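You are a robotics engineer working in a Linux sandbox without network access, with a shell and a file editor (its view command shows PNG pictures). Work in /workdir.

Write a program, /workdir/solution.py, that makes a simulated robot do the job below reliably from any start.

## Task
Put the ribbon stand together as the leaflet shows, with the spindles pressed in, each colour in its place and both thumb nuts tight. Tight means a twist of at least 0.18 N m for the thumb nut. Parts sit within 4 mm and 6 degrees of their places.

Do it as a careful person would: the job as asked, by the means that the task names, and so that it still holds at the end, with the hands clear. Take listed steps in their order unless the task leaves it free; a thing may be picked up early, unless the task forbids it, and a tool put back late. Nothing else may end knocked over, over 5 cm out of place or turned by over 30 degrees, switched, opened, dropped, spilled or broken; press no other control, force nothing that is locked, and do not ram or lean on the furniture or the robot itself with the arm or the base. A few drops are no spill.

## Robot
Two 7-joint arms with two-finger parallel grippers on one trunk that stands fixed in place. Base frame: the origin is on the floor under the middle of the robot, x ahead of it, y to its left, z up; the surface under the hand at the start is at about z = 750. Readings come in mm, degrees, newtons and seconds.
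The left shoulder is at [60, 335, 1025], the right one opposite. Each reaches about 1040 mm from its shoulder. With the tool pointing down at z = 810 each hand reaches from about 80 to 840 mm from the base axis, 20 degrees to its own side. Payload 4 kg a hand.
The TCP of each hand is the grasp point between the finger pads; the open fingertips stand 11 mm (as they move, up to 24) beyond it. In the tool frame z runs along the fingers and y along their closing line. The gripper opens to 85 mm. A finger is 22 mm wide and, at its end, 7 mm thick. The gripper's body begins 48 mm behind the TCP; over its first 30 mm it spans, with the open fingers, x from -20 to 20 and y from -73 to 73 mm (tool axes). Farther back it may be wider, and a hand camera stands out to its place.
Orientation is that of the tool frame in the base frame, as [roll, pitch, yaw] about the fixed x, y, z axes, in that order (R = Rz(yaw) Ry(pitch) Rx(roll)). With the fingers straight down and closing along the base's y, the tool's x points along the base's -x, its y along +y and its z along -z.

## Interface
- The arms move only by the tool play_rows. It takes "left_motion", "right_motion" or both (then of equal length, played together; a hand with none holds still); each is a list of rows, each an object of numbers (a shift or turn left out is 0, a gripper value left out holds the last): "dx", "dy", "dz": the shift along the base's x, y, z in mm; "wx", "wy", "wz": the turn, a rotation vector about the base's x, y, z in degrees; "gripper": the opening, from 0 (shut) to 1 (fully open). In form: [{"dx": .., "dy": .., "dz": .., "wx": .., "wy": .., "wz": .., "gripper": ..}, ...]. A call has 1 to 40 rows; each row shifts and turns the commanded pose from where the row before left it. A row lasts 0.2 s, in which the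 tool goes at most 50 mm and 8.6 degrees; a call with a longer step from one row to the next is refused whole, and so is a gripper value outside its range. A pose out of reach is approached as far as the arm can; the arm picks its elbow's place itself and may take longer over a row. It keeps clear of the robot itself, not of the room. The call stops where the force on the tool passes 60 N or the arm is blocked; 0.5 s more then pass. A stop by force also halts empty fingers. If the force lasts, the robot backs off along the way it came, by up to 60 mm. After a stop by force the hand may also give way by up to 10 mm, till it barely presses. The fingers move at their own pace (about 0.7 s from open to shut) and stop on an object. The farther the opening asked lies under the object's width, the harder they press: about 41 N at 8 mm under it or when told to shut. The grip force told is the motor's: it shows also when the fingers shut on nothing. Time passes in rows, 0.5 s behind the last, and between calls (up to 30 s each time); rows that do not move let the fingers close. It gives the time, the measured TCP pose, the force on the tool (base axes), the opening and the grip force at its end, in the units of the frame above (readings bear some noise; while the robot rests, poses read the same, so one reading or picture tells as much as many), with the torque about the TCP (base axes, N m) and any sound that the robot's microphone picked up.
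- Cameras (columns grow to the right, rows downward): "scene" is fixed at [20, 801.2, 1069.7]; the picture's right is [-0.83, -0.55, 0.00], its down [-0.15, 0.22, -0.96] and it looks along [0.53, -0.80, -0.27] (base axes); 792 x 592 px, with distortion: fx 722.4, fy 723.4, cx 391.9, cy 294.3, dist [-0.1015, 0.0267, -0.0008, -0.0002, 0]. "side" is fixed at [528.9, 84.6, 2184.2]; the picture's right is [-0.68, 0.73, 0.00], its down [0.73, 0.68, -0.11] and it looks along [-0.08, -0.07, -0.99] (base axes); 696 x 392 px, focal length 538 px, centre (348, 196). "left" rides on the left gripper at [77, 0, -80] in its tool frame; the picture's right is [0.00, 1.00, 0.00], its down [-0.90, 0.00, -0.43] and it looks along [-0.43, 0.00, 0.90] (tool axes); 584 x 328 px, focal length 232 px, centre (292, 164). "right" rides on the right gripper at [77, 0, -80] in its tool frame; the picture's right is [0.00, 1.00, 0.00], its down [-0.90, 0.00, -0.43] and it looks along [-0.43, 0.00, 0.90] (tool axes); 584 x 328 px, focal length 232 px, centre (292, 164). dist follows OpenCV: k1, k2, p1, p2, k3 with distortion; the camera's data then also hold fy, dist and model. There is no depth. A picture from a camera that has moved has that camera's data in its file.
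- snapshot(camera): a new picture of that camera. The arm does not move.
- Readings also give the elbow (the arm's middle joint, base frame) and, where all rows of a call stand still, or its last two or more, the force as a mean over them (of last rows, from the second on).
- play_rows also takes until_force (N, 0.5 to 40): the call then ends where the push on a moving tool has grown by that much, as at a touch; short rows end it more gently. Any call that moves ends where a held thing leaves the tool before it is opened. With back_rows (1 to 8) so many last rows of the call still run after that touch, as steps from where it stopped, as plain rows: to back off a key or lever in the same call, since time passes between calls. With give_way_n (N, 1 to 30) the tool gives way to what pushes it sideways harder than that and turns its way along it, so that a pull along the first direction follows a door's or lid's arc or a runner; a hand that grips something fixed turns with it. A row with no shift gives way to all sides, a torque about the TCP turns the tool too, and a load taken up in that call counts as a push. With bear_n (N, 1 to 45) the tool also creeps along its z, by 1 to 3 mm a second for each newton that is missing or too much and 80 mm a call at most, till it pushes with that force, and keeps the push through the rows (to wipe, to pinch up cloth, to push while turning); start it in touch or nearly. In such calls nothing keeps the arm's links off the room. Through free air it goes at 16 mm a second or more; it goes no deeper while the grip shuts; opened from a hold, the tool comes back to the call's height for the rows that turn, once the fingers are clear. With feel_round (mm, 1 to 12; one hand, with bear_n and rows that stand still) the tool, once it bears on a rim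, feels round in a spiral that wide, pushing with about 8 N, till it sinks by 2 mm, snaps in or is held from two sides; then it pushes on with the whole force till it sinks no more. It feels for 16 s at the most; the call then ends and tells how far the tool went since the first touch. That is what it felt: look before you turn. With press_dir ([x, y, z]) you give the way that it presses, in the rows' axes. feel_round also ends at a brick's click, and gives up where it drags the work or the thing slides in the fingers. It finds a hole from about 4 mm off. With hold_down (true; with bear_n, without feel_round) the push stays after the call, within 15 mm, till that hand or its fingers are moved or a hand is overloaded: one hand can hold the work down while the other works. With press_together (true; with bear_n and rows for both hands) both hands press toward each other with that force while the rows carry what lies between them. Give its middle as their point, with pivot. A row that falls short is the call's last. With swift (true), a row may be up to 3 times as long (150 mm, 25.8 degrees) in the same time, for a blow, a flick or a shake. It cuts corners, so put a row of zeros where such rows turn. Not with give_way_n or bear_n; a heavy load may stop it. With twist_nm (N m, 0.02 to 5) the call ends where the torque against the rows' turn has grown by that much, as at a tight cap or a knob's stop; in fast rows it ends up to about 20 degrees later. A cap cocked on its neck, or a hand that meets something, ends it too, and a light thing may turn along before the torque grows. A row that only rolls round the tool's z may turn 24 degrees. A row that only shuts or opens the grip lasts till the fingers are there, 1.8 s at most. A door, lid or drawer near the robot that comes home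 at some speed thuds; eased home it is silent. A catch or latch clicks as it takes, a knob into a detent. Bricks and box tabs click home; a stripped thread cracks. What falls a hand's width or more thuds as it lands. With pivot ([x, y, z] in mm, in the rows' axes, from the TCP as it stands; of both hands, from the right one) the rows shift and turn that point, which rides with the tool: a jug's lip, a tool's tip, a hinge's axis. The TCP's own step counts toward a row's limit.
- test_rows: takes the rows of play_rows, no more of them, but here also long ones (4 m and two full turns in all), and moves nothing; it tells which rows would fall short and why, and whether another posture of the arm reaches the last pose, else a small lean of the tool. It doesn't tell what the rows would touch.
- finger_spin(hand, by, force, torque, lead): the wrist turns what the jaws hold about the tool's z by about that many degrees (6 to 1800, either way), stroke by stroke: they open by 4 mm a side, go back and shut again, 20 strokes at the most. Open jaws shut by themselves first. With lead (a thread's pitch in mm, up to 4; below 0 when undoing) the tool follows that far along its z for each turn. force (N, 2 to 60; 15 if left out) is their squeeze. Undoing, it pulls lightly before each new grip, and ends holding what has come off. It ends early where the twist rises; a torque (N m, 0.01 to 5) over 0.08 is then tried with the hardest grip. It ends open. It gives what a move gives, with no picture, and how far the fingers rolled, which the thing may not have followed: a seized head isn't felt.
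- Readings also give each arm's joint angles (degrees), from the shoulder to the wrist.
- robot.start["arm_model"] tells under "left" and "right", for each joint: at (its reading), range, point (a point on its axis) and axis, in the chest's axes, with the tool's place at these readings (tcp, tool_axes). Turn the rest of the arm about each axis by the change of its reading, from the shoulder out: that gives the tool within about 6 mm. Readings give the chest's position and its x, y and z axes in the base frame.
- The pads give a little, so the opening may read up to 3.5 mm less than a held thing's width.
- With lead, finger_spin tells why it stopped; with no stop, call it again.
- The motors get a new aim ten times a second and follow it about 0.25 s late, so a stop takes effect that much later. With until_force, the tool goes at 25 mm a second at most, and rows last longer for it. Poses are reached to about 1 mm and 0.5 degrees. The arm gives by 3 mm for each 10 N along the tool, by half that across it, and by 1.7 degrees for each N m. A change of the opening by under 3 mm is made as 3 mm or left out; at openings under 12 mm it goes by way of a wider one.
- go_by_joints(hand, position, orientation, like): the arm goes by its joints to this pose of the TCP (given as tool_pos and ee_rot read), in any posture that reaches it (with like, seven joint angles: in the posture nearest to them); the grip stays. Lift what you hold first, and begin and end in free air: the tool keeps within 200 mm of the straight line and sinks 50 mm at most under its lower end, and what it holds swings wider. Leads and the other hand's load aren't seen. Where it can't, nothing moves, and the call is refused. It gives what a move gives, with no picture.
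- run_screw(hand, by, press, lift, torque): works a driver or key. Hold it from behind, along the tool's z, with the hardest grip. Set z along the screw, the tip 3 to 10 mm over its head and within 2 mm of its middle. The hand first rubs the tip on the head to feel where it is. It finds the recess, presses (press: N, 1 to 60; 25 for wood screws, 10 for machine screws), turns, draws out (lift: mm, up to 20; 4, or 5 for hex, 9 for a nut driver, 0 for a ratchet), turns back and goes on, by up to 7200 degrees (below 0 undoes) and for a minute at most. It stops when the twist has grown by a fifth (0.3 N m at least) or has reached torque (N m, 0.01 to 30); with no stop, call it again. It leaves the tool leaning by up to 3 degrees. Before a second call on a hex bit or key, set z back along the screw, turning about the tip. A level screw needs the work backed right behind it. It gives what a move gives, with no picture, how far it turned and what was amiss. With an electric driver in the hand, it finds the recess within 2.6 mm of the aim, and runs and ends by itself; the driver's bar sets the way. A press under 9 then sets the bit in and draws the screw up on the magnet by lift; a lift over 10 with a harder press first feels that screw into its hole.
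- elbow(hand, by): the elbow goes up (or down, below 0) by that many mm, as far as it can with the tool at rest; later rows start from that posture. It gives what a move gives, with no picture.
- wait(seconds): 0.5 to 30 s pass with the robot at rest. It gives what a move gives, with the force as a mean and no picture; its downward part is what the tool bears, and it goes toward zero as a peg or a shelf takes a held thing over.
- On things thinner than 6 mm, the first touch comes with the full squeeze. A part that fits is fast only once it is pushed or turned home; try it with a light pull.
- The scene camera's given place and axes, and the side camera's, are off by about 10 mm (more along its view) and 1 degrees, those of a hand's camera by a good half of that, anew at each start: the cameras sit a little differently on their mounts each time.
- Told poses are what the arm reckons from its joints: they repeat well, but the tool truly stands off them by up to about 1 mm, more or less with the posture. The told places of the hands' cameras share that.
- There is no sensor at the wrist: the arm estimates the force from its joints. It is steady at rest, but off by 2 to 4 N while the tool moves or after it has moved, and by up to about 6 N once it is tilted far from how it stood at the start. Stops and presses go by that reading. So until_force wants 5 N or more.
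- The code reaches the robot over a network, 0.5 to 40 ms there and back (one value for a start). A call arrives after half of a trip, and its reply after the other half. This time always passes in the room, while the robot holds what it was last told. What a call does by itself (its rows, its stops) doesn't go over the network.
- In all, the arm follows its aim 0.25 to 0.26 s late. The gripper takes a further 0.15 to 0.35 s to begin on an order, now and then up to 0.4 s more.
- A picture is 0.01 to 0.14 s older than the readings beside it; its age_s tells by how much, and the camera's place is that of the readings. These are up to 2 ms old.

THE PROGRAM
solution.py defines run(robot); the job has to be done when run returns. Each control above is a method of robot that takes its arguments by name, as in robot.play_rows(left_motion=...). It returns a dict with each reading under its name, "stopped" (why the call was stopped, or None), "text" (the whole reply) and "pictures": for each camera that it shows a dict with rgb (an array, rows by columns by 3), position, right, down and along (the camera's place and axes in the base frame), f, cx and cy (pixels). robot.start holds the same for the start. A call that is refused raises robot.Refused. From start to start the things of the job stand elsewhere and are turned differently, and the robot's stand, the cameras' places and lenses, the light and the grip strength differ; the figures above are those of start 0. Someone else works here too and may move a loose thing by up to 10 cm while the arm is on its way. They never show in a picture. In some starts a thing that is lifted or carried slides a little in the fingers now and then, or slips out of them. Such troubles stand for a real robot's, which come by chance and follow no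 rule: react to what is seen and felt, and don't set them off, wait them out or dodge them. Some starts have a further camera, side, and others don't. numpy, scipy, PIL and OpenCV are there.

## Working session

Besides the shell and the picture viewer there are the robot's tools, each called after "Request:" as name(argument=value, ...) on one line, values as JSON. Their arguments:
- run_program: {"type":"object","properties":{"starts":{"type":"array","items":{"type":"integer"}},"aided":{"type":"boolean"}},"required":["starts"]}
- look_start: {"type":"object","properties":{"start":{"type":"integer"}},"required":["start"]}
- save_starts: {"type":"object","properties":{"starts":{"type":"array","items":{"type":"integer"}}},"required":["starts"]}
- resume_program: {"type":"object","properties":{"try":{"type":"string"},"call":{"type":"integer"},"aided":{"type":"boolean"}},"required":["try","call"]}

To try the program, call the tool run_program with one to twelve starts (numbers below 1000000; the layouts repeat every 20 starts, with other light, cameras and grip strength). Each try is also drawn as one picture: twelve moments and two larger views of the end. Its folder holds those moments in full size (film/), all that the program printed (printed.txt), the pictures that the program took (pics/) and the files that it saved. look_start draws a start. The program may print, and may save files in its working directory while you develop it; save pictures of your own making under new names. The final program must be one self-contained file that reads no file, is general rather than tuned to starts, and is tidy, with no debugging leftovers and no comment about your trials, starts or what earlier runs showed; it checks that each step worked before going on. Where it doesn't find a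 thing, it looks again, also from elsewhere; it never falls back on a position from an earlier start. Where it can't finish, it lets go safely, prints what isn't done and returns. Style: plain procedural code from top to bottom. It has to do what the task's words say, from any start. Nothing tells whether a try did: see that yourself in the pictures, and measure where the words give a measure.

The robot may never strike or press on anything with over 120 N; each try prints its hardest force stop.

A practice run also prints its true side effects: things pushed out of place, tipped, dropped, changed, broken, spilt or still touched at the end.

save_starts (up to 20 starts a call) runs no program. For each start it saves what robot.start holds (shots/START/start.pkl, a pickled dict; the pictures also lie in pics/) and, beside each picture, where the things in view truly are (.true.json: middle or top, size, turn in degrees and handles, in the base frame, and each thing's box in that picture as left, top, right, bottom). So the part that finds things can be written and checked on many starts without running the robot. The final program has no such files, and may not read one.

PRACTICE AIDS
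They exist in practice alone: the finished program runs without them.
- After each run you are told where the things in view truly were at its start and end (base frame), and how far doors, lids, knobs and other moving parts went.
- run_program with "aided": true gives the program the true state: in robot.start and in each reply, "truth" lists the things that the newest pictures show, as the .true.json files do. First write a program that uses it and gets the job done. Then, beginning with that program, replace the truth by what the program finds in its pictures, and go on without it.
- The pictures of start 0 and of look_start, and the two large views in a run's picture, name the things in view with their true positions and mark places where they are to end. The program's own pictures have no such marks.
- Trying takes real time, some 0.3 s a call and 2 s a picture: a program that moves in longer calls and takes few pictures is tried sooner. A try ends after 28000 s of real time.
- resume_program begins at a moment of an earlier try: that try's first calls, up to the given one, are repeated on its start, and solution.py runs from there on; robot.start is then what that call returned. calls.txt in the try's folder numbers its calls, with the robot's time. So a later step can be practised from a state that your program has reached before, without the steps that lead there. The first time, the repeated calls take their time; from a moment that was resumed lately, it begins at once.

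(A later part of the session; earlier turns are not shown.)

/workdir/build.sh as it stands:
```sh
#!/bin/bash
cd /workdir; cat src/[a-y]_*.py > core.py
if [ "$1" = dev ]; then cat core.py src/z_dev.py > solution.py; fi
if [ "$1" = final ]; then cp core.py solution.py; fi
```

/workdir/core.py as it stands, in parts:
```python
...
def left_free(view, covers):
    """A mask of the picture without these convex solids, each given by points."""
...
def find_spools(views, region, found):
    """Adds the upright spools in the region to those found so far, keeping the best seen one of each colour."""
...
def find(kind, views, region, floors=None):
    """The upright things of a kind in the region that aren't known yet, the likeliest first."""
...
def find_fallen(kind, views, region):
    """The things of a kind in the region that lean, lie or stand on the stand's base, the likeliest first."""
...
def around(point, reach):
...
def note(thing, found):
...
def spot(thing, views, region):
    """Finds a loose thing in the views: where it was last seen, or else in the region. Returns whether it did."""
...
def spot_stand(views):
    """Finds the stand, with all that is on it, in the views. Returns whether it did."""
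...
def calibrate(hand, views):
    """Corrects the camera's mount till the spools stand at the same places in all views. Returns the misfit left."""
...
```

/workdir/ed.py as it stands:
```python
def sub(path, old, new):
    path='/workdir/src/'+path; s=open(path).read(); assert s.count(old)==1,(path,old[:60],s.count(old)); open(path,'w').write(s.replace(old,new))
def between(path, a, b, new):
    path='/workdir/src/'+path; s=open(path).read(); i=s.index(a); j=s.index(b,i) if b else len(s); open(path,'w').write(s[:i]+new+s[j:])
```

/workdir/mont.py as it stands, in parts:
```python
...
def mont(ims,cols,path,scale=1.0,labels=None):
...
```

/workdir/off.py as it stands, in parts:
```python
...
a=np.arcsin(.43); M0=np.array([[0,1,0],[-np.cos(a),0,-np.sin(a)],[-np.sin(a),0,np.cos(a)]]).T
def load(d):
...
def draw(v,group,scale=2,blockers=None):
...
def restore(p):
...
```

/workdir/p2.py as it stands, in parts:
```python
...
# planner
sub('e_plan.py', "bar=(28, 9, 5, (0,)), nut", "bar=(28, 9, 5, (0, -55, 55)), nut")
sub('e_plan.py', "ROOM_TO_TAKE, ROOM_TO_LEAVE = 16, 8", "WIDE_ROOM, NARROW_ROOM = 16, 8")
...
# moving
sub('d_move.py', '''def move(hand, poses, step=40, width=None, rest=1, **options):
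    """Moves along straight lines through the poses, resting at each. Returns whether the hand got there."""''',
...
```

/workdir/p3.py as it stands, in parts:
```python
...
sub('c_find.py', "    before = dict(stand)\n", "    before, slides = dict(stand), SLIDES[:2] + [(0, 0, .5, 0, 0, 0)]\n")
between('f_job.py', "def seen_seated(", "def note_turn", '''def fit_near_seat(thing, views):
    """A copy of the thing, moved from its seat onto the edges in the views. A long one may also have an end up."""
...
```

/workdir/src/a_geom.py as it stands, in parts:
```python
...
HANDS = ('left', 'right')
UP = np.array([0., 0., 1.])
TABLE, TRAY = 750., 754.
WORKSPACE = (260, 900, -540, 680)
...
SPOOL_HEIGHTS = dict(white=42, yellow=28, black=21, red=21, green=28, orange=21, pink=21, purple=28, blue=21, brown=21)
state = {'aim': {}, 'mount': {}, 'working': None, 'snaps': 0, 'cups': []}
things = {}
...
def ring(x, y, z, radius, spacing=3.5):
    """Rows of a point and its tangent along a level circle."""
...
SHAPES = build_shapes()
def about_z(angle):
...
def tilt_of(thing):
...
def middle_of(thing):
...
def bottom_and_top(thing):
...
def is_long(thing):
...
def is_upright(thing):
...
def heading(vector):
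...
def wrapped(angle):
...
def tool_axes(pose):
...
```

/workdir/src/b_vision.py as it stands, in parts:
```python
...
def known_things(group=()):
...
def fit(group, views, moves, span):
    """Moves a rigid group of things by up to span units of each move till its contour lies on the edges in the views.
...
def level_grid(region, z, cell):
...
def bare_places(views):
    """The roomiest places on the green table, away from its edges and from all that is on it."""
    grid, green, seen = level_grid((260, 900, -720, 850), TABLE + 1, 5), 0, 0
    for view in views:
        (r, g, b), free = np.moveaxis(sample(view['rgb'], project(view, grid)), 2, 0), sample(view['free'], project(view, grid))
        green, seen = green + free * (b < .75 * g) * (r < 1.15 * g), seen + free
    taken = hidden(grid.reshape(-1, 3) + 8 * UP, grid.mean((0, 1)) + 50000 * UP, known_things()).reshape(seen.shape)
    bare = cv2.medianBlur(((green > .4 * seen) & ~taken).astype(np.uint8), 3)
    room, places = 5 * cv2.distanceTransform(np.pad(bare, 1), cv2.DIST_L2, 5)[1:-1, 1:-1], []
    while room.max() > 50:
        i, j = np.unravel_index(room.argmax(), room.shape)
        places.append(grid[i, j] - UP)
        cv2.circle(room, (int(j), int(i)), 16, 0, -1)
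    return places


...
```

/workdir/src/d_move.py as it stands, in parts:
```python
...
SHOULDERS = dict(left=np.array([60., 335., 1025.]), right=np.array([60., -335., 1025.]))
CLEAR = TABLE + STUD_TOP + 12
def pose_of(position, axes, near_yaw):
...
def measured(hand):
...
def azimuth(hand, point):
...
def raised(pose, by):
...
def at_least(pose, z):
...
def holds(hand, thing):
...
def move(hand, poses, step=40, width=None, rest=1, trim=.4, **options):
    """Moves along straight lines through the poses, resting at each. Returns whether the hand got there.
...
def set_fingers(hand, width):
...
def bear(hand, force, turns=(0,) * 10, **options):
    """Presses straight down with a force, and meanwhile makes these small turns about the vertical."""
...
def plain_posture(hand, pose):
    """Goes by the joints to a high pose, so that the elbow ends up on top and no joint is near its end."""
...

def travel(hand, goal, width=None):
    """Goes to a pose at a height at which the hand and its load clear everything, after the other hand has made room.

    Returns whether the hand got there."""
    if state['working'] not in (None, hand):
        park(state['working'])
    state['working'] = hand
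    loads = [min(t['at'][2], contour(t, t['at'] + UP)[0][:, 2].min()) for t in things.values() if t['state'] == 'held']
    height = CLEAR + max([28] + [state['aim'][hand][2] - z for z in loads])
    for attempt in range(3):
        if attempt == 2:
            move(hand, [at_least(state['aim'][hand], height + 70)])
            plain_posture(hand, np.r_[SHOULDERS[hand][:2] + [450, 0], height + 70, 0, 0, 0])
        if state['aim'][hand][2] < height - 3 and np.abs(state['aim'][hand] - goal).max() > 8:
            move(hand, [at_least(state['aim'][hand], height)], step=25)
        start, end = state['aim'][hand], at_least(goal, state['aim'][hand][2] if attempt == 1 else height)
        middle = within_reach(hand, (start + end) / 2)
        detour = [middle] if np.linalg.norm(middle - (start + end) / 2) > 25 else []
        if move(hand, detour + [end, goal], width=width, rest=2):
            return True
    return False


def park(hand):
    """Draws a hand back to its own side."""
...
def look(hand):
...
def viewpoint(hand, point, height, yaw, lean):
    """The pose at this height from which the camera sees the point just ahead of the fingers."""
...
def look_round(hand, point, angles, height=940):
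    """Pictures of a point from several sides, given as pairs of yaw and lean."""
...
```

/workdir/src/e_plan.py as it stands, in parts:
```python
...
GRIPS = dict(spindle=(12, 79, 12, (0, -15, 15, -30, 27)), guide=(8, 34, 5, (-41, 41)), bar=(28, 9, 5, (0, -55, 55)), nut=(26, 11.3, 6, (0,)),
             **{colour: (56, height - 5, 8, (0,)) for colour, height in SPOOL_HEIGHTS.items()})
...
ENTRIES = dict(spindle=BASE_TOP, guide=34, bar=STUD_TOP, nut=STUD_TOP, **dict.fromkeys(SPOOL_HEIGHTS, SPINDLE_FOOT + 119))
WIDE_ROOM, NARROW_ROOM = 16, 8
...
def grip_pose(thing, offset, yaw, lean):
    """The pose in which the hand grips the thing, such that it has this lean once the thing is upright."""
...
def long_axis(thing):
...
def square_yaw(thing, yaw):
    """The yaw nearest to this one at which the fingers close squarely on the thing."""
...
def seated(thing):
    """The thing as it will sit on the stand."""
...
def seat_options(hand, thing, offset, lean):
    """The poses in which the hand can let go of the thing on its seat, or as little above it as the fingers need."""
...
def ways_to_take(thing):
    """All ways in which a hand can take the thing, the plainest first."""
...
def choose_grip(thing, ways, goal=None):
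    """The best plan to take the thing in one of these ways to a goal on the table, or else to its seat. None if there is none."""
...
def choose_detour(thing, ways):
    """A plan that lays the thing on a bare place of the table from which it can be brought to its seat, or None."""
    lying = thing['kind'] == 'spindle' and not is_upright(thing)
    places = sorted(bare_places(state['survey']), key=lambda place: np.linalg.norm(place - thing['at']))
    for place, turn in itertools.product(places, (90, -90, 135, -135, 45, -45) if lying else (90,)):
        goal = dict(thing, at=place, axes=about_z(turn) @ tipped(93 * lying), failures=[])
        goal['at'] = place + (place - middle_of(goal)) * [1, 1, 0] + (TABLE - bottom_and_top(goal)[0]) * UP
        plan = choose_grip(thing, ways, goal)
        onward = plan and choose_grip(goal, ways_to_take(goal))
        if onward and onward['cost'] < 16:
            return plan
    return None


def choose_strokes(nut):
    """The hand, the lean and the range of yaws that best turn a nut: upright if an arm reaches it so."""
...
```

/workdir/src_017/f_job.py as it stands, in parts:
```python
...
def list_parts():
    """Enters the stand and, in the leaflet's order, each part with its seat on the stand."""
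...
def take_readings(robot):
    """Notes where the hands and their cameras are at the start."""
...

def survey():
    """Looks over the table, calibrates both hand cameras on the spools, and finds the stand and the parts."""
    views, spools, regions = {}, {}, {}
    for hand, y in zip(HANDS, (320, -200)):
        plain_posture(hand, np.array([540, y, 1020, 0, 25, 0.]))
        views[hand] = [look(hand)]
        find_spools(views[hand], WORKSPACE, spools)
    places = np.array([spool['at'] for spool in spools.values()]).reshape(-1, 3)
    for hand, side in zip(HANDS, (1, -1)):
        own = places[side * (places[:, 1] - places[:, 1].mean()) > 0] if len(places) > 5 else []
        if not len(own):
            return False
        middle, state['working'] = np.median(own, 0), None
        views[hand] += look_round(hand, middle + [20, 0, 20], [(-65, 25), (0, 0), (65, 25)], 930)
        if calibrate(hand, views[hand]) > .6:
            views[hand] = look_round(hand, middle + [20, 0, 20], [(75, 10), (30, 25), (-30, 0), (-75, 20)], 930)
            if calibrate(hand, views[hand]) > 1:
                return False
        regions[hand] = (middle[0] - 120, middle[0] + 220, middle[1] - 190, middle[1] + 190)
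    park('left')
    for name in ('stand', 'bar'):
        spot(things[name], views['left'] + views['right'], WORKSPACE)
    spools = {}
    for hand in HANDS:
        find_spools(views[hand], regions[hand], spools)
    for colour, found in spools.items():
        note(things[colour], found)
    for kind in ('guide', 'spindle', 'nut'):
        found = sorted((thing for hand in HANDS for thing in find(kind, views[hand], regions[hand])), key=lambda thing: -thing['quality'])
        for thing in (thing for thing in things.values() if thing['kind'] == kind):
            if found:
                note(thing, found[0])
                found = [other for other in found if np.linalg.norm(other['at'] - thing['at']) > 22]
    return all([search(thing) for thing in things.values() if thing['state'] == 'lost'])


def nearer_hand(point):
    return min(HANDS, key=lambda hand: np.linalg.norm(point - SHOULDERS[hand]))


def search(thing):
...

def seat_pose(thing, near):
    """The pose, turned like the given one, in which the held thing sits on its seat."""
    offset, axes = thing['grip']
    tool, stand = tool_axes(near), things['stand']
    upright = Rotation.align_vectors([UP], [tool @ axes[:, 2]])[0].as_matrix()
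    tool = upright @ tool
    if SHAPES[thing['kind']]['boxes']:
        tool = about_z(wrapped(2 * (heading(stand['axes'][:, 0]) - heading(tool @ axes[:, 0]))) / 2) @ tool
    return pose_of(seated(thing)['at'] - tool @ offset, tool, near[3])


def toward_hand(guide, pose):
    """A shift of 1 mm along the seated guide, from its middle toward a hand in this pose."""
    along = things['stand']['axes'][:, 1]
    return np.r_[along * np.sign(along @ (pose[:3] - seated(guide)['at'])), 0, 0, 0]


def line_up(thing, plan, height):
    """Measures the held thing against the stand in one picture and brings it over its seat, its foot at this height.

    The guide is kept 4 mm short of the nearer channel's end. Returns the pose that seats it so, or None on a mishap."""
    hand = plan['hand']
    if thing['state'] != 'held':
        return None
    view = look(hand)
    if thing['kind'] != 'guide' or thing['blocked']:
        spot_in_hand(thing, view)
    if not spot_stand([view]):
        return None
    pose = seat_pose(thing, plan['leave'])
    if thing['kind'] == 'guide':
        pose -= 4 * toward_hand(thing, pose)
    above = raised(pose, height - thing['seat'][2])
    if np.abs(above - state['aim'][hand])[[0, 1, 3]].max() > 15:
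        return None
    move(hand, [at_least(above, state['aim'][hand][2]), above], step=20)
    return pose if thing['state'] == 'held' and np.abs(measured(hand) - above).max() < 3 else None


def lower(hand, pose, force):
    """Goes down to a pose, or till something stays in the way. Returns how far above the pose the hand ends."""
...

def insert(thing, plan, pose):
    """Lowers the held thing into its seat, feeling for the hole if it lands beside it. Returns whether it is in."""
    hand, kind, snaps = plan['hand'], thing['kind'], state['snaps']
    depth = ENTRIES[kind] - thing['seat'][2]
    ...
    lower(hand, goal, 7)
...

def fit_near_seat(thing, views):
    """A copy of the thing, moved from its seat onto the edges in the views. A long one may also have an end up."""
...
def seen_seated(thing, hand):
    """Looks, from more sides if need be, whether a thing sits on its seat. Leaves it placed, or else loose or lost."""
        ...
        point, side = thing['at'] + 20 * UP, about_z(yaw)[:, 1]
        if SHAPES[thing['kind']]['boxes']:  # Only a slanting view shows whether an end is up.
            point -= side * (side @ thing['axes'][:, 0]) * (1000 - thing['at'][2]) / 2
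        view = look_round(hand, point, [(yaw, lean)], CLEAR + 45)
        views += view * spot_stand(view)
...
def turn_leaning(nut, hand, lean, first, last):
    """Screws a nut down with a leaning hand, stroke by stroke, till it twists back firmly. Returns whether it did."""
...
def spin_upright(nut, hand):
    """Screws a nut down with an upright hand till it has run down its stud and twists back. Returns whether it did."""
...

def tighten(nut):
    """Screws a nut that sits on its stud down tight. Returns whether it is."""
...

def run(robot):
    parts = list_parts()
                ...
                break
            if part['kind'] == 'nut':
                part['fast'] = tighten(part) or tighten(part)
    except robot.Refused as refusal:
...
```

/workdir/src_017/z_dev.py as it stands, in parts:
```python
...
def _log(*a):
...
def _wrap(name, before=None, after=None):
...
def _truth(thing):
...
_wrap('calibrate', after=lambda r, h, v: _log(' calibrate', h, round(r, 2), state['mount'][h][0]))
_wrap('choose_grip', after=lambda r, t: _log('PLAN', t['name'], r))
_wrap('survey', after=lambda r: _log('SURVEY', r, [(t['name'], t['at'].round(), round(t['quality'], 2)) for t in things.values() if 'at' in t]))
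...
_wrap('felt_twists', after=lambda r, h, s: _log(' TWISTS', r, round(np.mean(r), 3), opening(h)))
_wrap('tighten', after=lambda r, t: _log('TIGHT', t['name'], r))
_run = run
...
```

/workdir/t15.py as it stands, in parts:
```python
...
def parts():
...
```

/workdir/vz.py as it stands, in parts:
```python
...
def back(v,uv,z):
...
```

```bash
cd /workdir && python - <<'EOF'
from ed import *
sub('e_plan.py','''    places = sorted(bare_places(state['survey']), key=lambda place: np.linalg.norm(place - thing['at']))
    for place, turn in itertools.product(places, (90, -90, 135, -135, 45, -45) if lying else (90,)):''',
'''    places = sorted(bare_places(state['survey']), key=lambda place: np.linalg.norm(place - thing['at']))
    for place, turn in itertools.product(places, (90, -90, 135, -135) if lying else (90,)):''')
sub('b_vision.py','''    """The roomiest places on the green table, away from its edges and from all that is on it."""
    grid, green, seen = level_grid((260, 900, -720, 850), TABLE + 1, 5), 0, 0''','''    """The roomiest places on the near half of the green table, away from its edges and from all that is on it."""
    grid, green, seen = level_grid((260, things['stand']['at'][0] + 50, -720, 850), TABLE + 1, 5), 0, 0''')

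between('d_move.py','def travel','    for attempt in range(3)','''def clear_height(pose):
    """The height at which a hand that is turned as in this pose, and its load, clear everything."""
    tool = tool_axes(pose)
    loads = [dict(t, at=tool @ t['grip'][0], axes=tool @ t['grip'][1]) for t in things.values() if t['state'] == 'held']
    return CLEAR - min([-28] + [bottom_and_top(load)[0] for load in loads])


def travel(hand, goal, width=None):
    """Goes to a pose at a height that clears everything, after the other hand has made room. Returns whether it got there."""
    if state['working'] not in (None, hand):
        park(state['working'])
    state['working'] = hand
    height = max(clear_height(state['aim'][hand]), clear_height(goal))
''')

between('f_job.py','def survey','def seat_pose','''def survey():
    """Looks over the table, calibrates both hand cameras on the spools, and finds the stand and the parts."""
    views, spools, regions = {}, {}, {}
    for hand, y in zip(HANDS, (320, -200)):
        plain_posture(hand, np.array([540, y, 1020, 0, 25, 0.]))
        views[hand] = [look(hand)]
        find_spools(views[hand], WORKSPACE, spools)
    places = np.array([spool['at'] for spool in spools.values()]).reshape(-1, 3)
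    for hand, side in zip(HANDS, (1, -1)):
        own = places[side * (places[:, 1] - places[:, 1].mean()) > 0] if len(places) > 5 else []
        if not len(own):
            return False
        middle, state['working'] = np.median(own, 0), None
        views[hand] += look_round(hand, middle + [20, 0, 20], [(-65, 25), (0, 0), (65, 25)], 930)
        if calibrate(hand, views[hand]) > .6:
            views[hand] = look_round(hand, middle + [20, 0, 20], [(75, 10), (30, 25), (-30, 0), (-75, 20)], 930)
            if calibrate(hand, views[hand]) > 1:
                return False
        views[hand] += look_round(hand, middle + [120, 0, 40], [(40, 30), (-40, 30)], 945)
        regions[hand] = (middle[0] - 120, middle[0] + 220, middle[1] - 190, middle[1] + 190)
    park('left')
    state['survey'], spools = views['left'] + views['right'], {}
    for name in ('stand', 'bar'):
        spot(things[name], state['survey'], WORKSPACE)
    for hand in HANDS:
        find_spools(views[hand], regions[hand], spools)
    for colour, found in spools.items():
        note(things[colour], found)
    for kind in ('guide', 'spindle', 'nut'):
        found = sorted((thing for hand in HANDS for thing in find(kind, views[hand], regions[hand])), key=lambda thing: -thing['quality'])
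        for thing in (thing for thing in things.values() if thing['kind'] == kind):
            if found:
                note(thing, found[0])
                found = [other for other in found if np.linalg.norm(other['at'] - thing['at']) > 22]
    for thing in things.values():
        if thing['state'] == 'lost':
            search(thing)
    state['cups'] = [dict(thing, kind='cup', name='cup') for thing in known_things() if thing['kind'] == 'spindle']
    return things['stand']['state'] != 'lost'


def nearer_hand(point):
    return min(HANDS, key=lambda hand: np.linalg.norm(point - SHOULDERS[hand]))


def search(thing):
    """Looks for a thing from four sides: first about where it was last, then all over the table. Returns whether it is found."""
    others = [other['at'] for other in known_things()]
    x, y, _ = np.median(others, 0) if others else (500, 50, 0)
    places = [middle_of(thing)] if 'at' in thing else []
    places += [np.array([x + dx, y + dy, TRAY]) for dx in (60, -90) for dy in (300, -280, 0)]
    thing['searches'] = thing.get('searches', 0) + 1
    spread = (45, 25, 60)[(thing['searches'] - 1) % 3]
    for place in places:
        hand, place, views = nearer_hand(place), np.r_[place[:2], TRAY + 10], []
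        for turn, side in ((-spread, -90), (-spread, 90), (spread, 90), (spread, -90)):
            yaw = azimuth(hand, place) + turn
            views += look_round(hand, place + side * about_z(yaw)[:, 1], [(yaw, 15)], 950)
        region = around(place, 280 if is_long(thing) else 170)
        if spot(thing, views, region):
            return True
        for found in find_fallen(thing['kind'], views, region)[:1] if 'at' in thing else []:
            note(thing, found)
            return True
    return False


def take(thing, plan):
    """Picks a thing up, looking at it twice on the way down. Leaves it held, or else loose or lost."""
    hand, width, (yaw, lean) = plan['hand'], GRIPS[thing['kind']][0], plan['take'][3:5]
    middle, top, guard = middle_of(thing), bottom_and_top(thing)[1], {} if is_upright(thing) else {'until_force': 12}
    if not travel(hand, viewpoint(hand, middle, CLEAR + 35, yaw, np.clip(lean, 0, 34)), width=width + plan['room'] + 20):
        thing['failures'].append((hand, plan['take']))
        return
    views = []
    for near in (False, True):
        views = [look(hand)] + views * (not is_upright(thing))
        if not spot(thing, views, around(middle, 260 if is_long(thing) else 160)):
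            thing['failures'].append((hand, plan['take']))
            return
        pose = raised(grip_pose(thing, plan['offset'], square_yaw(thing, yaw), plan['lean']), plan['rise'])
        if np.abs(pose - plan['take']).max() > 6:
            return
        if near:
            move(hand, [at_least(pose, top + 36)], width=width + plan['room'])
            move(hand, [pose], step=5, until_force=8)
        else:
            move(hand, [at_least(pose, CLEAR + 30)], step=22, width=width + plan['room'])
            move(hand, [at_least(pose, top + 42)], step=22, **guard)
    short = measured(hand)[2] - pose[2]
    if 1.5 < short < 5:
        move(hand, [raised(state['aim'][hand], 1.5)])
    if short < 5 - plan['rise'] / 3 and np.abs(measured(hand) - pose)[[0, 1, 3]].max() < 3:
        set_fingers(hand, 0)
        if holds(hand, thing):
            now, axis = measured(hand), long_axis(thing)
            tool = tool_axes(now)
            centred = ((thing['at'] - now[:3]) @ tool) * [1, 0, 1]
            squared = Rotation.align_vectors([axis - tool[:, 1] * (axis @ tool[:, 1])], [axis])[0].as_matrix() @ thing['axes']
            thing.update(state='held', hand=hand, grip=(centred, tool.T @ squared), origin=(dict(thing), pose), blocked=False)
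            move(hand, [raised(pose, 22)], step=8)
            return
        set_fingers(hand, width + plan['room'])
    thing['failures'].append((hand, plan['take']))
    move(hand, [at_least(state['aim'][hand], CLEAR + 30)], step=20)


''')
between('f_job.py','def seat_pose','def toward_hand','''def pose_at(goal, near):
    """The pose, turned like the given one, in which the held thing is where the goal puts it."""
    (offset, axes), tool = goal['grip'], tool_axes(near)
    tool = Rotation.align_vectors([goal['axes'][:, 2]], [tool @ axes[:, 2]])[0].as_matrix() @ tool
    if is_long(goal):
        tool = about_z(wrapped(2 * (heading(goal['axes'][:, 0]) - heading(tool @ axes[:, 0]))) / 2) @ tool
    return pose_of(goal['at'] - tool @ offset, tool, near[3])


def set_down(thing, goal, near):
    """Lays the held thing down at a goal on the table. Leaves it loose, or else still held or lost."""
    hand, pose = thing['hand'], pose_at(dict(goal, grip=thing['grip']), near)
    if travel(hand, raised(pose, 50)) and thing['state'] == 'held':
        lower(hand, pose, 7)
        set_fingers(hand, GRIPS[thing['kind']][0] + WIDE_ROOM)
        thing.update(at=goal['at'], axes=goal['axes'], state='loose')
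        move(hand, [at_least(state['aim'][hand], CLEAR + 30)], step=20)


''')
sub('f_job.py',"    pose = seat_pose(thing, plan['leave'])\n    if thing['kind'] == 'guide':","    pose = pose_at(seated(thing), plan['leave'])\n    if thing['kind'] == 'guide':")
sub('f_job.py',"""    move(hand, [at_least(above, state['aim'][hand][2]), above], step=20)
    return pose if thing['state'] == 'held' and np.abs(measured(hand) - above).max() < 3 else None""",
"""    move(hand, [at_least(above, state['aim'][hand][2]), at_least(above, min(above[2] + 25, state['aim'][hand][2]))], step=20)
    if thing['state'] == 'held' and lower(hand, above, 9) > 3:
        thing['blocked'] = True
    return pose if thing['state'] == 'held' and np.abs(measured(hand) - above).max() < 3 else None""")
between('f_job.py','def insert','def fit_near_seat','''def press(hand):
    """Presses down ever harder till something snaps home. Returns whether it did."""
    snaps = state['snaps']
    for force in (26, 32, 38, 44):
        if state['snaps'] == snaps:
            bear(hand, force)
    return state['snaps'] > snaps


def insert(thing, plan, pose):
    """Lowers the held thing into its seat, feeling for the hole if it lands beside it. Returns whether it is in."""
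    hand, kind, snaps = plan['hand'], thing['kind'], state['snaps']
    depth = ENTRIES[kind] - thing['seat'][2]
    goal = raised(pose, 5.5 if kind == 'guide' else plan['drop'] or -.5)
    entered = pose[2] + depth - min(10, max(2.2, depth * .35))
    lower(hand, goal, 7)
    if measured(hand)[2] > entered and thing['state'] == 'held':
        bear(hand, 20 if kind == 'spindle' else 9, feel_round=3 + (kind == 'spindle') + 3 * (plan['lean'] > 40))
        if kind != 'spindle' and goal[2] + 2 < measured(hand)[2] < entered:
            lower(hand, np.r_[state['aim'][hand][:2], goal[2], state['aim'][hand][3:]], 7)
    if kind == 'bar':
        entered = pose[2] + 5
        if measured(hand)[2] > entered and thing['state'] == 'held':  # One end is on its stud, the other has to find its own.
            bear(hand, 7, turns=[.3] * 6 + [-.3] * 12 + [.3] * 6)
    is_in = measured(hand)[2] <= entered
    if kind == 'spindle' and thing['state'] == 'held':
        thing['fast'] = state['snaps'] > snaps or press(hand)
        is_in = is_in or thing['fast']
    if thing['state'] != 'held' or not is_in:
        thing['blocked'] = True
        return False
    if kind == 'guide':  # With the nearer end against its channel's end, the other one is over its own channel.
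        move(hand, [at_least(state['aim'][hand], goal[2]) + 10 * toward_hand(thing, pose)], step=2, trim=0, until_force=9)
    return True


def place(thing, plan):
    """Carries the held thing to its seat and lets go of it there. Leaves it placed, or else still held or lost."""
    hand, entry = plan['hand'], ENTRIES[thing['kind']]
    options = seat_options(hand, thing, plan['offset'], plan['lean'])
    if not options:
        set_down(thing, *thing['origin'])
        return
    _, plan['leave'], plan['drop'] = min(options, key=lambda option: option[0] + abs(option[1][3] - plan['leave'][3]) / 150)
    pose = None
    if travel(hand, raised(pose_at(seated(thing), plan['leave']), CLEAR - TABLE - thing['seat'][2])):
        for height in (entry + 12, entry + 4)[thing['kind'] in SPOOL_HEIGHTS:]:
            pose = line_up(thing, plan, height)
            if pose is None:
                break
    if pose is None:
        thing['failures'].append((hand, plan['leave']))
    elif insert(thing, plan, pose):
        set_fingers(hand, GRIPS[thing['kind']][0] + NARROW_ROOM)
        thing.update(seated(thing), state='placed')
    move(hand, [at_least(state['aim'][hand], CLEAR + 30)], step=20)


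''')
sub('f_job.py',"        view = look_round(hand, point, [(yaw, lean)], CLEAR + 45)","        view = look_round(hand, point, [(yaw, min(lean, 34))], CLEAR + 45)")
between('f_job.py','def tighten','def run(','''def reach_for(thing, hand, yaw, lean):
    """Brings the open fingers round a thing that sits on the stand. Returns whether they got there."""
    travel(hand, at_least(raised(grip_pose(thing, 0, yaw, lean), 35), CLEAR + 28), width=GRIPS[thing['kind']][0] + WIDE_ROOM)
    if not spot_stand([look(hand)]):
        return False
    pose = grip_pose(thing, 0, yaw, lean)
    move(hand, [at_least(pose, bottom_and_top(thing)[1] + 28)])
    return lower(hand, pose, 8) < 3


def make_fast(thing):
    """Screws a nut that sits on its stud down tight, or presses a spindle home in its hole. Returns whether it is fast."""
    if thing['kind'] == 'nut':
        ways = choose_strokes(thing)
        if not ways:
            return False
        lean, hand, first, last = ways
        fast = reach_for(thing, hand, first if lean else (first + last) / 2, lean)
        fast = fast and (turn_leaning(thing, hand, lean, first, last) if lean else spin_upright(thing, hand))
    else:
        ways = [(cost, hand, pose[3], lean) for hand in HANDS for lean in (0, 12, 24) for cost, pose, _ in seat_options(hand, thing, 0, lean)]
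        if not ways:
            return False
        _, hand, yaw, lean = min(ways)
        fast = reach_for(thing, hand, yaw, lean)
        if fast:
            set_fingers(hand, 0)
            fast = holds(hand, thing) and (press(hand) or state['reading'][hand + '_ft_force'][2] > -1000)
    set_fingers(hand, GRIPS[thing['kind']][0] + WIDE_ROOM)
    move(hand, [at_least(state['aim'][hand], CLEAR + 40)], step=20)
    return fast


def move_aside(thing):
    """Lays a loose thing on a bare place of the table, if there is a way. Returns whether there was one."""
    plan = choose_detour(thing, ways_to_take(thing))
    if plan:
        take(thing, plan)
        if thing['state'] == 'held':
            set_down(thing, plan['goal'], plan['leave'])
    return bool(plan)


def make_room(thing):
    """Deals with the nearest part that may be in the way of a thing: an alike one goes first, a spool is moved aside."""
    for other in sorted(known_things(), key=lambda other: np.linalg.norm((middle_of(other) - middle_of(thing))[:2])):
        if other is thing or other['state'] != 'loose' or np.linalg.norm((middle_of(other) - middle_of(thing))[:2]) > 140:
            continue
        if other['kind'] == thing['kind'] and ways_to_take(other):
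            for key in ('at', 'axes', 'failures'):
                thing[key], other[key] = other[key], thing[key]
            return True
        if other['kind'] in SPOOL_HEIGHTS and move_aside(other):
            return True
    return False


def fit_part(thing):
    """Brings one part from wherever it is to its seat. Returns whether it is there."""
    plan = None
    for _ in range(16):
        if thing['state'] == 'lost':
            if not search(thing):
                return False
        elif thing['state'] == 'loose':
            plan = choose_grip(thing, ways_to_take(thing))
            if plan:
                take(thing, plan)
            elif not (move_aside(thing) or make_room(thing)):
                thing['state'] = 'lost'
        if thing['state'] == 'held' and plan:
            place(thing, plan)
        elif any(other['state'] == 'held' for other in things.values()):
            return False
        off_seat = np.linalg.norm((thing['at'] - seated(thing)['at'])[:2])
        if thing['state'] != 'held' and off_seat < (5 if thing['state'] == 'loose' else 15) and seen_seated(thing, state['working']):
            return True
    return False


def let_go():
    """Sets down what is still held where it was taken, and draws the working hand back."""
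    for thing in things.values():
        if thing['state'] == 'held':
            set_down(thing, *thing['origin'])
    if state['working']:
        park(state['working'])


''')
sub('f_job.py',"""            if part['kind'] == 'nut':
                part['fast'] = tighten(part) or tighten(part)""","""            part['fast'] = part['fast'] or make_fast(part) or make_fast(part)""")
sub('f_job.py',"""    if SHAPES[thing['kind']]['boxes']:
        fit([trial]""","""    if is_long(thing):
        fit([trial]""")
sub('f_job.py',"        if SHAPES[thing['kind']]['boxes']:  # Only","        if is_long(thing):  # Only")
sub('z_dev.py',"lambda r, t: _log('PLAN', t['name'], r))","lambda r, t, *a: _log('PLAN', t['name'], r and dict(r, goal=r['goal'] and r['goal']['at'])))")
sub('z_dev.py',"_wrap('tighten', after=lambda r, t: _log('TIGHT', t['name'], r))","""_wrap('make_fast', after=lambda r, t: _log('FAST', t['name'], r))
_wrap('set_down', after=lambda r, t, *a: _log('SETDOWN', t['name'], t['state']))
_wrap('make_room', after=lambda r, t: _log('ROOM', t['name'], r))
_wrap('find_fallen', after=lambda r, k, *a: _log(' fallen', k, [(t['at'].round(), round(tilt_of(t)), round(t['quality'], 2), t['seen'], _truth(t)) for t in r[:2]]))""")
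EOF
grep -n "\['boxes'\]" src/*.py | cut -c1-150; cat t52.py
```

```text
src/a_geom.py:116:    parts = [[rectangle(x, y, z, hx, hy) for z in ends] for x, y, hx, hy, *ends in form['boxes']]
src/a_geom.py:127:    return bool(SHAPES[thing['kind']]['boxes'])
src/b_vision.py:79:        parts = [(x, y, r, r, foot, top, True) for x, y, r, foot, top in form['rods']] + [box + (False,) for box in form['boxes']]
src/b_vision.py:262:    cell, models, scores, turns = 2.5 if SHAPES[kind]['boxes'] else 1.5, [], [], []
src/c_find.py:98:    elif not SHAPES[kind]['boxes']:
src/c_find.py:178:    sideways = [np.r_[tool[:, 1], 0, 0, 0], np.r_[np.cross(UP, arm), UP] / size / 2][:1 + bool(SHAPES[thing['kind']]['boxes'])]
src/e_plan.py:31:        return ([(at + axes @ [x, y, top], axes[:2, :2], (hx, hy), 0) for x, y, hx, hy, _, top in form['boxes']]
from off import *
ims=[];lab=[]
for d in sorted(glob.glob('runs/017_*')):
    s=load(d); n=0; seen={}
    for i,p in enumerate(s):
        if p['tag']!='line_up': continue
        h=[t for t in p['things'].values() if t['state']=='held']
        if not h or h[0]['kind']!='spindle': continue
        k=h[0]['name']; seen[k]=seen.get(k,0)+1
        if seen[k]!=2: continue
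        ims.append(p['rgb'][140:328,262:322]); lab.append(d[-3:]+'-'+k[-1]+' l%d'%round(p['pose'][4]))
mont(ims,14,'v/a.png',1.8,lab)
```

```bash
cd /workdir && python - <<'EOF'
from ed import *
sub('f_job.py',"""        if fast:
            set_fingers(hand, 0)
            fast = holds(hand, thing) and (press(hand) or state['reading'][hand + '_ft_force'][2] > -1000)
""","""        if fast:  # One that snapped home as it fell in makes no second sound, but bears the whole force.
            height = measured(hand)[2]
            set_fingers(hand, 0)
            fast = holds(hand, thing) and (press(hand) or measured(hand)[2] > height - 5)
""")
sub('f_job.py',"    if kind == 'spindle' and thing['state'] == 'held':","    if kind == 'spindle' and thing['state'] == 'held' and (is_in or thing['blocked']):")
sub('c_find.py',"[:1 + bool(SHAPES[thing['kind']]['boxes'])]","[:1 + is_long(thing)]")
EOF
./build.sh; grep -h "bear" runs/017_*/log.txt | grep -v "feel_round" | awk '{print $4, ($0 ~ /snap/)?"snap":"-"}' | sort | uniq -c; grep -h "feel_round" runs/017_*/log.txt | cut -c1-260 | sed -E 's/.*\] //' | sed -E 's/[0-9.]+/N/g' | sort | uniq -c | sort -rn | head; grep -h "bear" runs/017_start104/log.txt | head -5 | cut -c1-250
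cat > t71.py <<'EOF'
from off import *
for d in sorted(glob.glob('runs/017_*')):
    s=load(d); out=[]
    for i,p in enumerate(s):
        if p['tag']!='line_up': continue
        v=restore(p); h=[t for t in things.values() if t['state']=='held']
        if not h or h[0]['kind']!='spindle': continue
        t=h[0]; tool=tool_axes(v['pose']); level=[np.r_[np.cross(tool[:,1],UP),0,0,0]]; res=[]
        for sl in range(-8,29,4):
            x=dict(t,at=t['at']-t['axes'][:,2]*sl)
            fit([x],[v],level+[np.r_[x['axes'][:,2],0,0,0]],2)
            q,n=fit([x],[v],level+[np.r_[x['axes'][:,2],0,0,0],np.r_[tool[:,1],0,0,0]],0)
            res.append((q,n,t['at'][2]-x['at'][2],(x['at']-t['at'])@level[0][:3]))
        b=max(res,key=lambda r:r[0])
        out.append(f"{i}:l{v['pose'][4]:.0f} q0 {res[2][0]:.2f}/{res[2][1]} s{res[2][2]:.0f} best {b[0]:.2f}/{b[1]} s{b[2]:.0f} x{b[3]:.1f}")
    print(d[-3:],' | '.join(out[:6]))
EOF
python t71.py
```

```text
     23 26 snap
      1 the left tool went since the first touch: [N, N, -N]
      1 stopped in row N (right hand): it sank and bears again, or is held from two sides; the commanded pose is now the meas
      1 heard: snap stopped in row N (left hand): it sank and bears again, or is held from two sides; the commanded pose is no
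      1 heard: snap stopped in row N (left hand): it sank and bears again, or is held from two sides; the commanded pose is n
   89.4   bear l 26 {} None [461.  142.7 829.2 -34.    0.3   0.1] heard: snap
  119.8   bear l 26 {} None [544.1 145.8 828.2  10.3   0.8   0.1] heard: snap
  150.2   bear l 26 {} None [624.  146.4 827.8   5.6   3.4  -0.1] heard: snap
101 
103 
104 12:l0 q0 0.58/51 s0 best 0.68/30 s7 x2.1 | 13:l-0 q0 0.68/71 s-0 best 0.78/32 s6 x2.1 | 17:l0 q0 0.71/70 s-1 best 0.85/31 s6 x1.7 | 18:l0 q0 0.66/71 s-1 best 0.82/33 s6 x2.2 | 22:l-0 q0 0.71/64 s-1 best 0.84/34 s6 x2.1 | 23:l3 q0 0.66/68 s0 best 0.73/40 s5 x2.1
110 14:l-0 q0 0.74/37 s3 best 0.81/34 s7 x2.5 | 15:l-0 q0 0.75/53 s1 best 0.76/50 s1 x1.2 | 19:l-0 q0 0.71/61 s0 best 0.82/30 s10 x3.7 | 20:l-0 q0 0.76/52 s1 best 0.76/52 s1 x1.1 | 24:l8 q0 0.80/56 s-0 best 0.86/25 s7 x2.0 | 25:l8 q0 0.75/45 s1 best 0.85/24 s6 x2.8
111 10:l24 q0 0.60/26 s-1 best 0.66/12 s2 x1.6 | 11:l24 q0 0.64/26 s-1 best 0.95/12 s3 x0.5 | 15:l15 q0 0.86/16 s2 best 0.86/16 s2 x1.0 | 16:l15 q0 0.81/34 s2 best 0.90/21 s7 x0.6 | 20:l0 q0 0.59/44 s1 best 0.72/31 s7 x3.0 | 21:l0 q0 0.67/48 s1 best 0.67/48 s1 x1.5
112 10:l0 q0 0.70/75 s-1 best 0.73/32 s6 x2.6 | 11:l-0 q0 0.68/75 s-0 best 0.77/49 s4 x1.7 | 15:l8 q0 0.66/65 s-1 best 0.78/31 s6 x1.8
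113 10:l24 q0 0.60/27 s-2 best 0.85/12 s23 x2.5 | 11:l24 q0 0.86/24 s2 best 0.91/12 s19 x2.1 | 15:l8 q0 0.67/47 s2 best 0.72/25 s7 x2.5 | 16:l8 q0 0.72/42 s2 best 0.72/25 s6 x2.9 | 20:l-0 q0 0.43/74 s-1 best 0.71/40 s7 x2.1 | 21:l-0 q0 0.57/57 s2 best 0.72/39 s8 x2.3
114 10:l-0 q0 0.47/59 s2 best 0.68/40 s18 x2.3 | 11:l-0 q0 0.41/62 s2 best 0.65/39 s9 x2.7 | 12:l0 q0 0.45/38 s3 best 0.48/58 s-5 x-1.1 | 13:l0 q0 0.48/63 s1 best 0.66/42 s8 x2.1 | 14:l0 q0 0.61/57 s3 best 0.71/40 s7 x2.7 | 15:l0 q0 0.45/72 s1 best 0.75/39 s7 x3.0
115 14:l-0 q0 0.63/37 s3 best 0.73/34 s7 x2.4 | 15:l-0 q0 0.68/55 s0 best 0.68/54 s1 x1.0 | 19:l8 q0 0.62/32 s2 best 0.87/27 s10 x2.8 | 20:l8 q0 0.68/45 s1 best 0.68/45 s1 x1.2 | 24:l15 q0 0.74/19 s2 best 0.74/19 s2 x1.0 | 25:l15 q0 0.78/27 s2 best 0.81/20 s7 x1.7
117 10:l0 q0 0.79/71 s1 best 0.80/71 s1 x0.0 | 11:l-0 q0 0.73/50 s1 best 0.73/50 s1 x1.4 | 15:l-0 q0 0.77/65 s1 best 0.82/36 s6 x1.8 | 16:l-0 q0 0.74/48 s1 best 0.74/48 s1 x1.2 | 43:l0 q0 0.73/70 s1 best 0.82/40 s6 x2.0 | 44:l0 q0 0.68/55 s1 best 0.70/53 s1 x1.0
118 10:l-0 q0 0.66/71 s0 best 0.75/33 s6 x3.0 | 11:l-0 q0 0.73/55 s1 best 0.73/55 s1 x1.1 | 15:l-0 q0 0.76/75 s0 best 0.76/75 s0 x-0.1 | 16:l-0 q0 0.70/74 s0 best 0.70/74 s0 x0.5 | 20:l8 q0 0.78/63 s-0 best 0.86/28 s6 x1.4 | 21:l8 q0 0.70/48 s1 best 0.72/54 s1 x0.9
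119 10:l-0 q0 0.74/71 s1 best 0.76/40 s6 x2.3 | 11:l0 q0 0.80/49 s1 best 0.80/49 s1 x1.5 | 15:l0 q0 0.77/75 s0 best 0.80/31 s9 x3.2 | 16:l0 q0 0.72/58 s1 best 0.73/54 s1 x0.9 | 20:l-0 q0 0.70/74 s0 best 0.80/40 s6 x2.5 | 21:l-0 q0 0.69/70 s0 best 0.70/75 s0 x0.4
```

```bash
cd /workdir && cat > t72.py <<'EOF'
from off import *
ims=[];lab=[]
for d,idx in (('114',(10,11,13)),('113',(10,15,20,21)),('104',(12,13)),('111',(10,15)),('119',(10,))):
    s=load('runs/017_start'+d)
    for i in idx:
        v=restore(s[i]); t=[t for t in things.values() if t['state']=='held'][0]
        im=draw(v,[t],3)[130*3:,258*3:326*3]
        ims.append(im); lab.append(f'{d}#{i}')
mont(ims,6,'v/a.png',1,lab)
EOF
python t72.py
```

```text
(no output)
```

View /workdir/v/a.png

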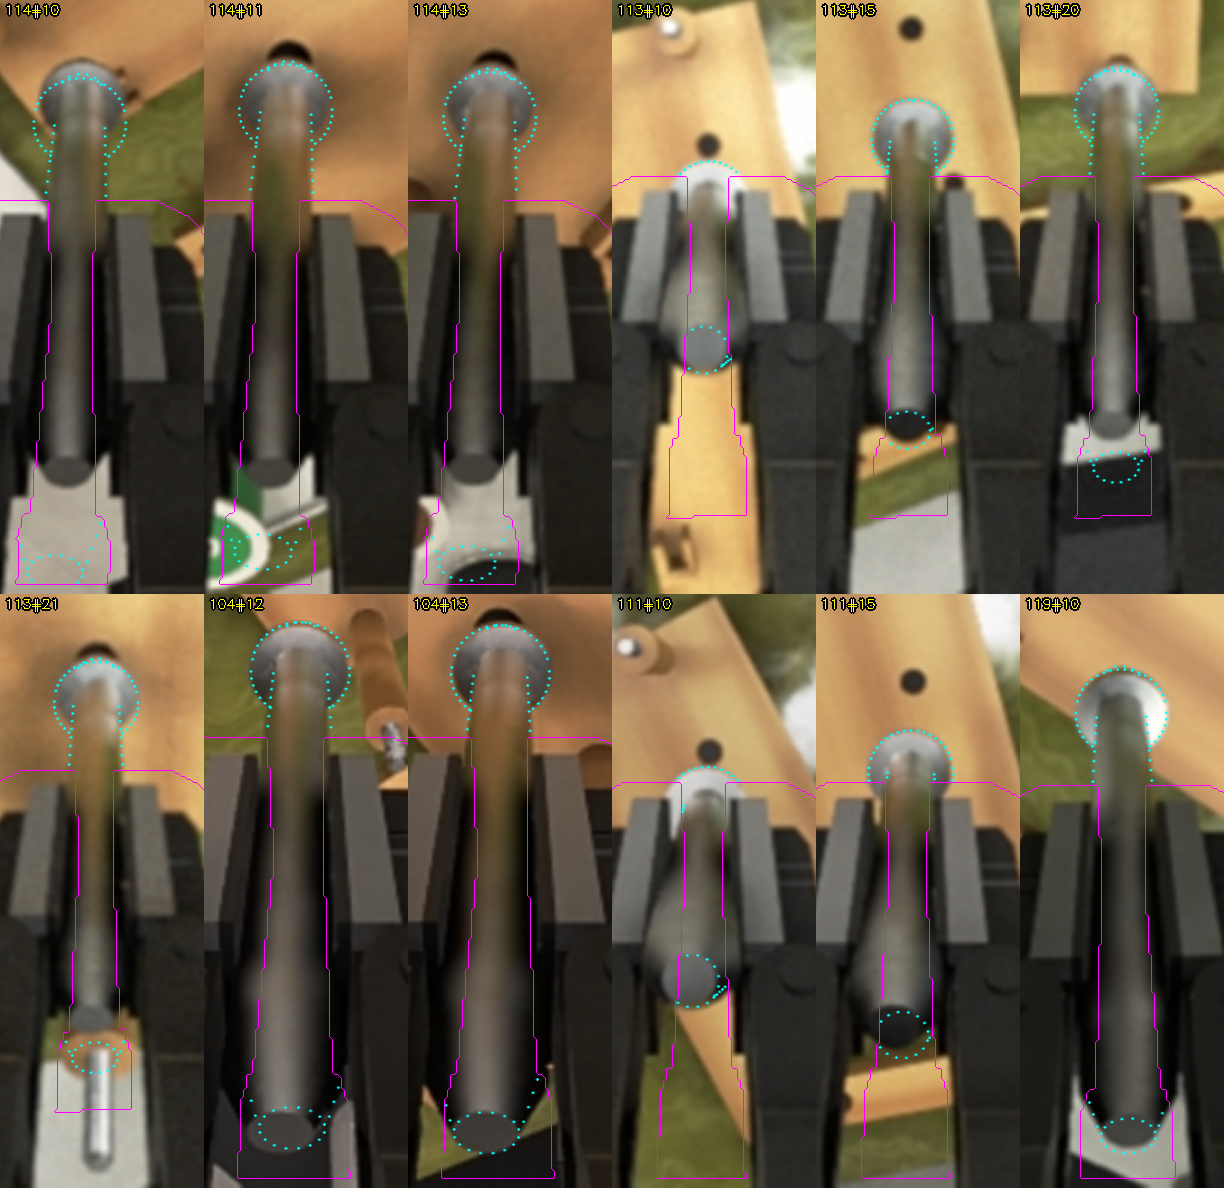

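```bash
cd /workdir && cat > t71.py <<'EOF'
from off import *
for d in sorted(glob.glob('runs/017_*')+glob.glob('runs/016_*')):
    s=load(d); out=[]; seen={}
    for i,p in enumerate(s):
        if p['tag']!='line_up': continue
        v=restore(p); h=[t for t in things.values() if t['state']=='held']
        if not h or h[0]['kind']!='spindle': continue
        t=h[0]; tool=tool_axes(v['pose']); level=[np.r_[np.cross(tool[:,1],UP),0,0,0]]; res=[]
        upper=np.vstack([ring(0,0,z,7) for z in (85,124)])[:,:3]@t['axes'].T+t['at']
        v=dict(v,free=np.maximum(v['free'],1-left_free(v,[upper])))
        fit([t],[v],level,4)
        for sl in range(-6,31,3):
            x=dict(t,at=t['at']-t['axes'][:,2]*sl)
            fit([x],[v],level,2 if 0 else 0)
            q,n=fit([x],[v],level+[np.r_[x['axes'][:,2],0,0,0],np.r_[tool[:,1],0,0,0]],0)
            res.append((q,n,t['at'][2]-x['at'][2],(x['at']-t['at'])@level[0][:3]))
        b=max(res,key=lambda r:r[0]*r[1])
        out.append(f"l{v['pose'][4]:.0f} {res[2][0]*res[2][1]:.0f}/{res[2][1]} s{res[2][2]:.0f}"+(f" BEST {b[0]*b[1]:.0f}/{b[1]} s{b[2]:.0f} x{b[3]:.1f}" if abs(b[2]-res[2][2])>1.5 else ''))
    print(d[-3:],' | '.join(out[:6]))
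EOF
python t71.py
```

```text
t61 
t62 
t64 
t67 
t72 
t73 
101 
103 
104 l0 42/71 s0 BEST 43/91 s-3 x-1.1 | l-0 54/89 s-0 | l0 55/88 s-1 | l0 53/89 s-1 | l-0 56/89 s-1 | l3 47/89 s0
110 l-0 56/90 s0 | l-0 52/87 s1 | l-0 47/75 s0 | l-0 59/93 s0 | l8 52/84 s-0 | l8 48/79 s1
111 l24 29/56 s-1 | l24 36/55 s2 | l15 33/68 s-1 BEST 34/67 s-7 x-2.0 | l15 32/54 s2 | l0 32/67 s1 BEST 42/94 s-3 x-1.3 | l0 49/95 s1
112 l0 56/93 s-1 | l-0 54/93 s-0 | l8 42/87 s-0
113 l24 36/52 s1 | l24 39/51 s2 | l8 41/84 s1 | l8 46/81 s1 | l-0 39/94 s-1 | l-0 40/93 s0 BEST 41/70 s4 x1.4
114 l-0 34/93 s0 | l-0 35/95 s0 | l0 38/98 s-0 | l0 36/90 s1 | l0 43/96 s1 | l0 39/93 s0
115 l-0 44/70 s0 | l-0 52/90 s1 | l8 45/73 s0 | l8 47/83 s1 | l15 35/73 s0 | l15 34/73 s0 BEST 36/73 s-2 x-0.4
117 l0 58/89 s1 | l-0 48/94 s0 BEST 49/81 s2 x0.7 | l-0 57/89 s1 | l-0 49/83 s1 | l0 54/86 s1 | l0 50/85 s1
118 l-0 54/93 s0 | l-0 55/89 s1 | l-0 63/94 s0 | l-0 57/93 s0 | l8 53/86 s-0 | l8 46/81 s1
119 l-0 55/87 s1 | l0 53/85 s1 | l0 62/93 s0 | l0 48/80 s1 | l-0 55/93 s0 | l-0 54/93 s0
```

```bash
cd /workdir && python - <<'EOF'
from ed import *
sub('f_job.py',"""    if thing['state'] == 'held' and lower(hand, above, 9) > 3:
        thing['blocked'] = True
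    return pose if thing['state'] == 'held' and np.abs(measured(hand) - above).max() < 3 else None""",
"""    short = lower(hand, above, 9) if thing['state'] == 'held' else 0
    if short > 3 and is_long(thing):
        thing['blocked'] = True
    elif short > 3:  # It touches too early, so it has slid down in the fingers.
        slide = short + height - ENTRIES[thing['kind']]
        thing['grip'] = thing['grip'][0] - slide * tool_axes(above)[2], thing['grip'][1]
    return pose if thing['state'] == 'held' and np.abs(measured(hand) - above).max() < 3 else None""")
EOF
cat > exp_mishap.py <<'EOF'

# ---- experiment: let things fall or sit lower in the fingers, and go on as usual
_place = place
_todo = {}
def place(thing, plan):
    what = _todo.pop(thing['name'], None)
    hand, rng = plan['hand'], _todo['rng']
    if what == 'slide':
        s = rng.uniform(4, 22)
        set_down(thing, *thing['origin'])
        plan = dict(plan, offset=s, take=raised(plan['take'], s))
        take(thing, plan)
        if thing['state'] != 'held': return
        plan['offset'] = 0
        thing['grip'] = thing['grip'][0] + s * tool_axes(state['aim'][hand])[2], thing['grip'][1]
        _log('SLIDE', thing['name'], s)
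    elif what:
        a = state['aim'][hand]
        goal = raised(pose_at(seated(thing), plan['leave']), CLEAR - TABLE - thing['seat'][2])
        if what == 'carry':
            top = np.r_[a[:2], goal[2], a[3:]]
            move(hand, [top, top + (goal - top) * rng.uniform(.1, .95)])
        else:
            travel(hand, goal)
            move(hand, [raised(goal, -rng.uniform(0, 1) * (CLEAR - TABLE - ENTRIES[thing['kind']] - 12))], step=20)
        thing['state'] = 'lost'
        set_fingers(hand, GRIPS[thing['kind']][0] + 8)
        _log('DROP', thing['name'], what, thing['at'])
        move(hand, [at_least(state['aim'][hand], CLEAR + 30)], step=20)
        return
    _place(thing, plan)
def _run(robot):
    parts = list_parts(); take_readings(robot)
    rng = _todo['rng'] = np.random.default_rng(int(abs(robot.start['left_tool_pos'][0]) * 1000))
    _todo.update(zip(['spindle 1', 'spindle 2', 'spindle 3'], rng.permutation(['carry', 'carry', rng.choice(['slide', 'down'])])))
    _todo['white'] = 'carry'
    survey()
    for part in parts[:4]:
        if not fit_part(part): break
        part['fast'] = part['fast'] or make_fast(part) or make_fast(part)
    let_go()
    print([(p['name'], p['state'], bool(p['fast'])) for p in parts[:4]])
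EOF
./build.sh dev; cat exp_mishap.py >> solution.py; python -c "import solution"
```

```text
(no output)
```

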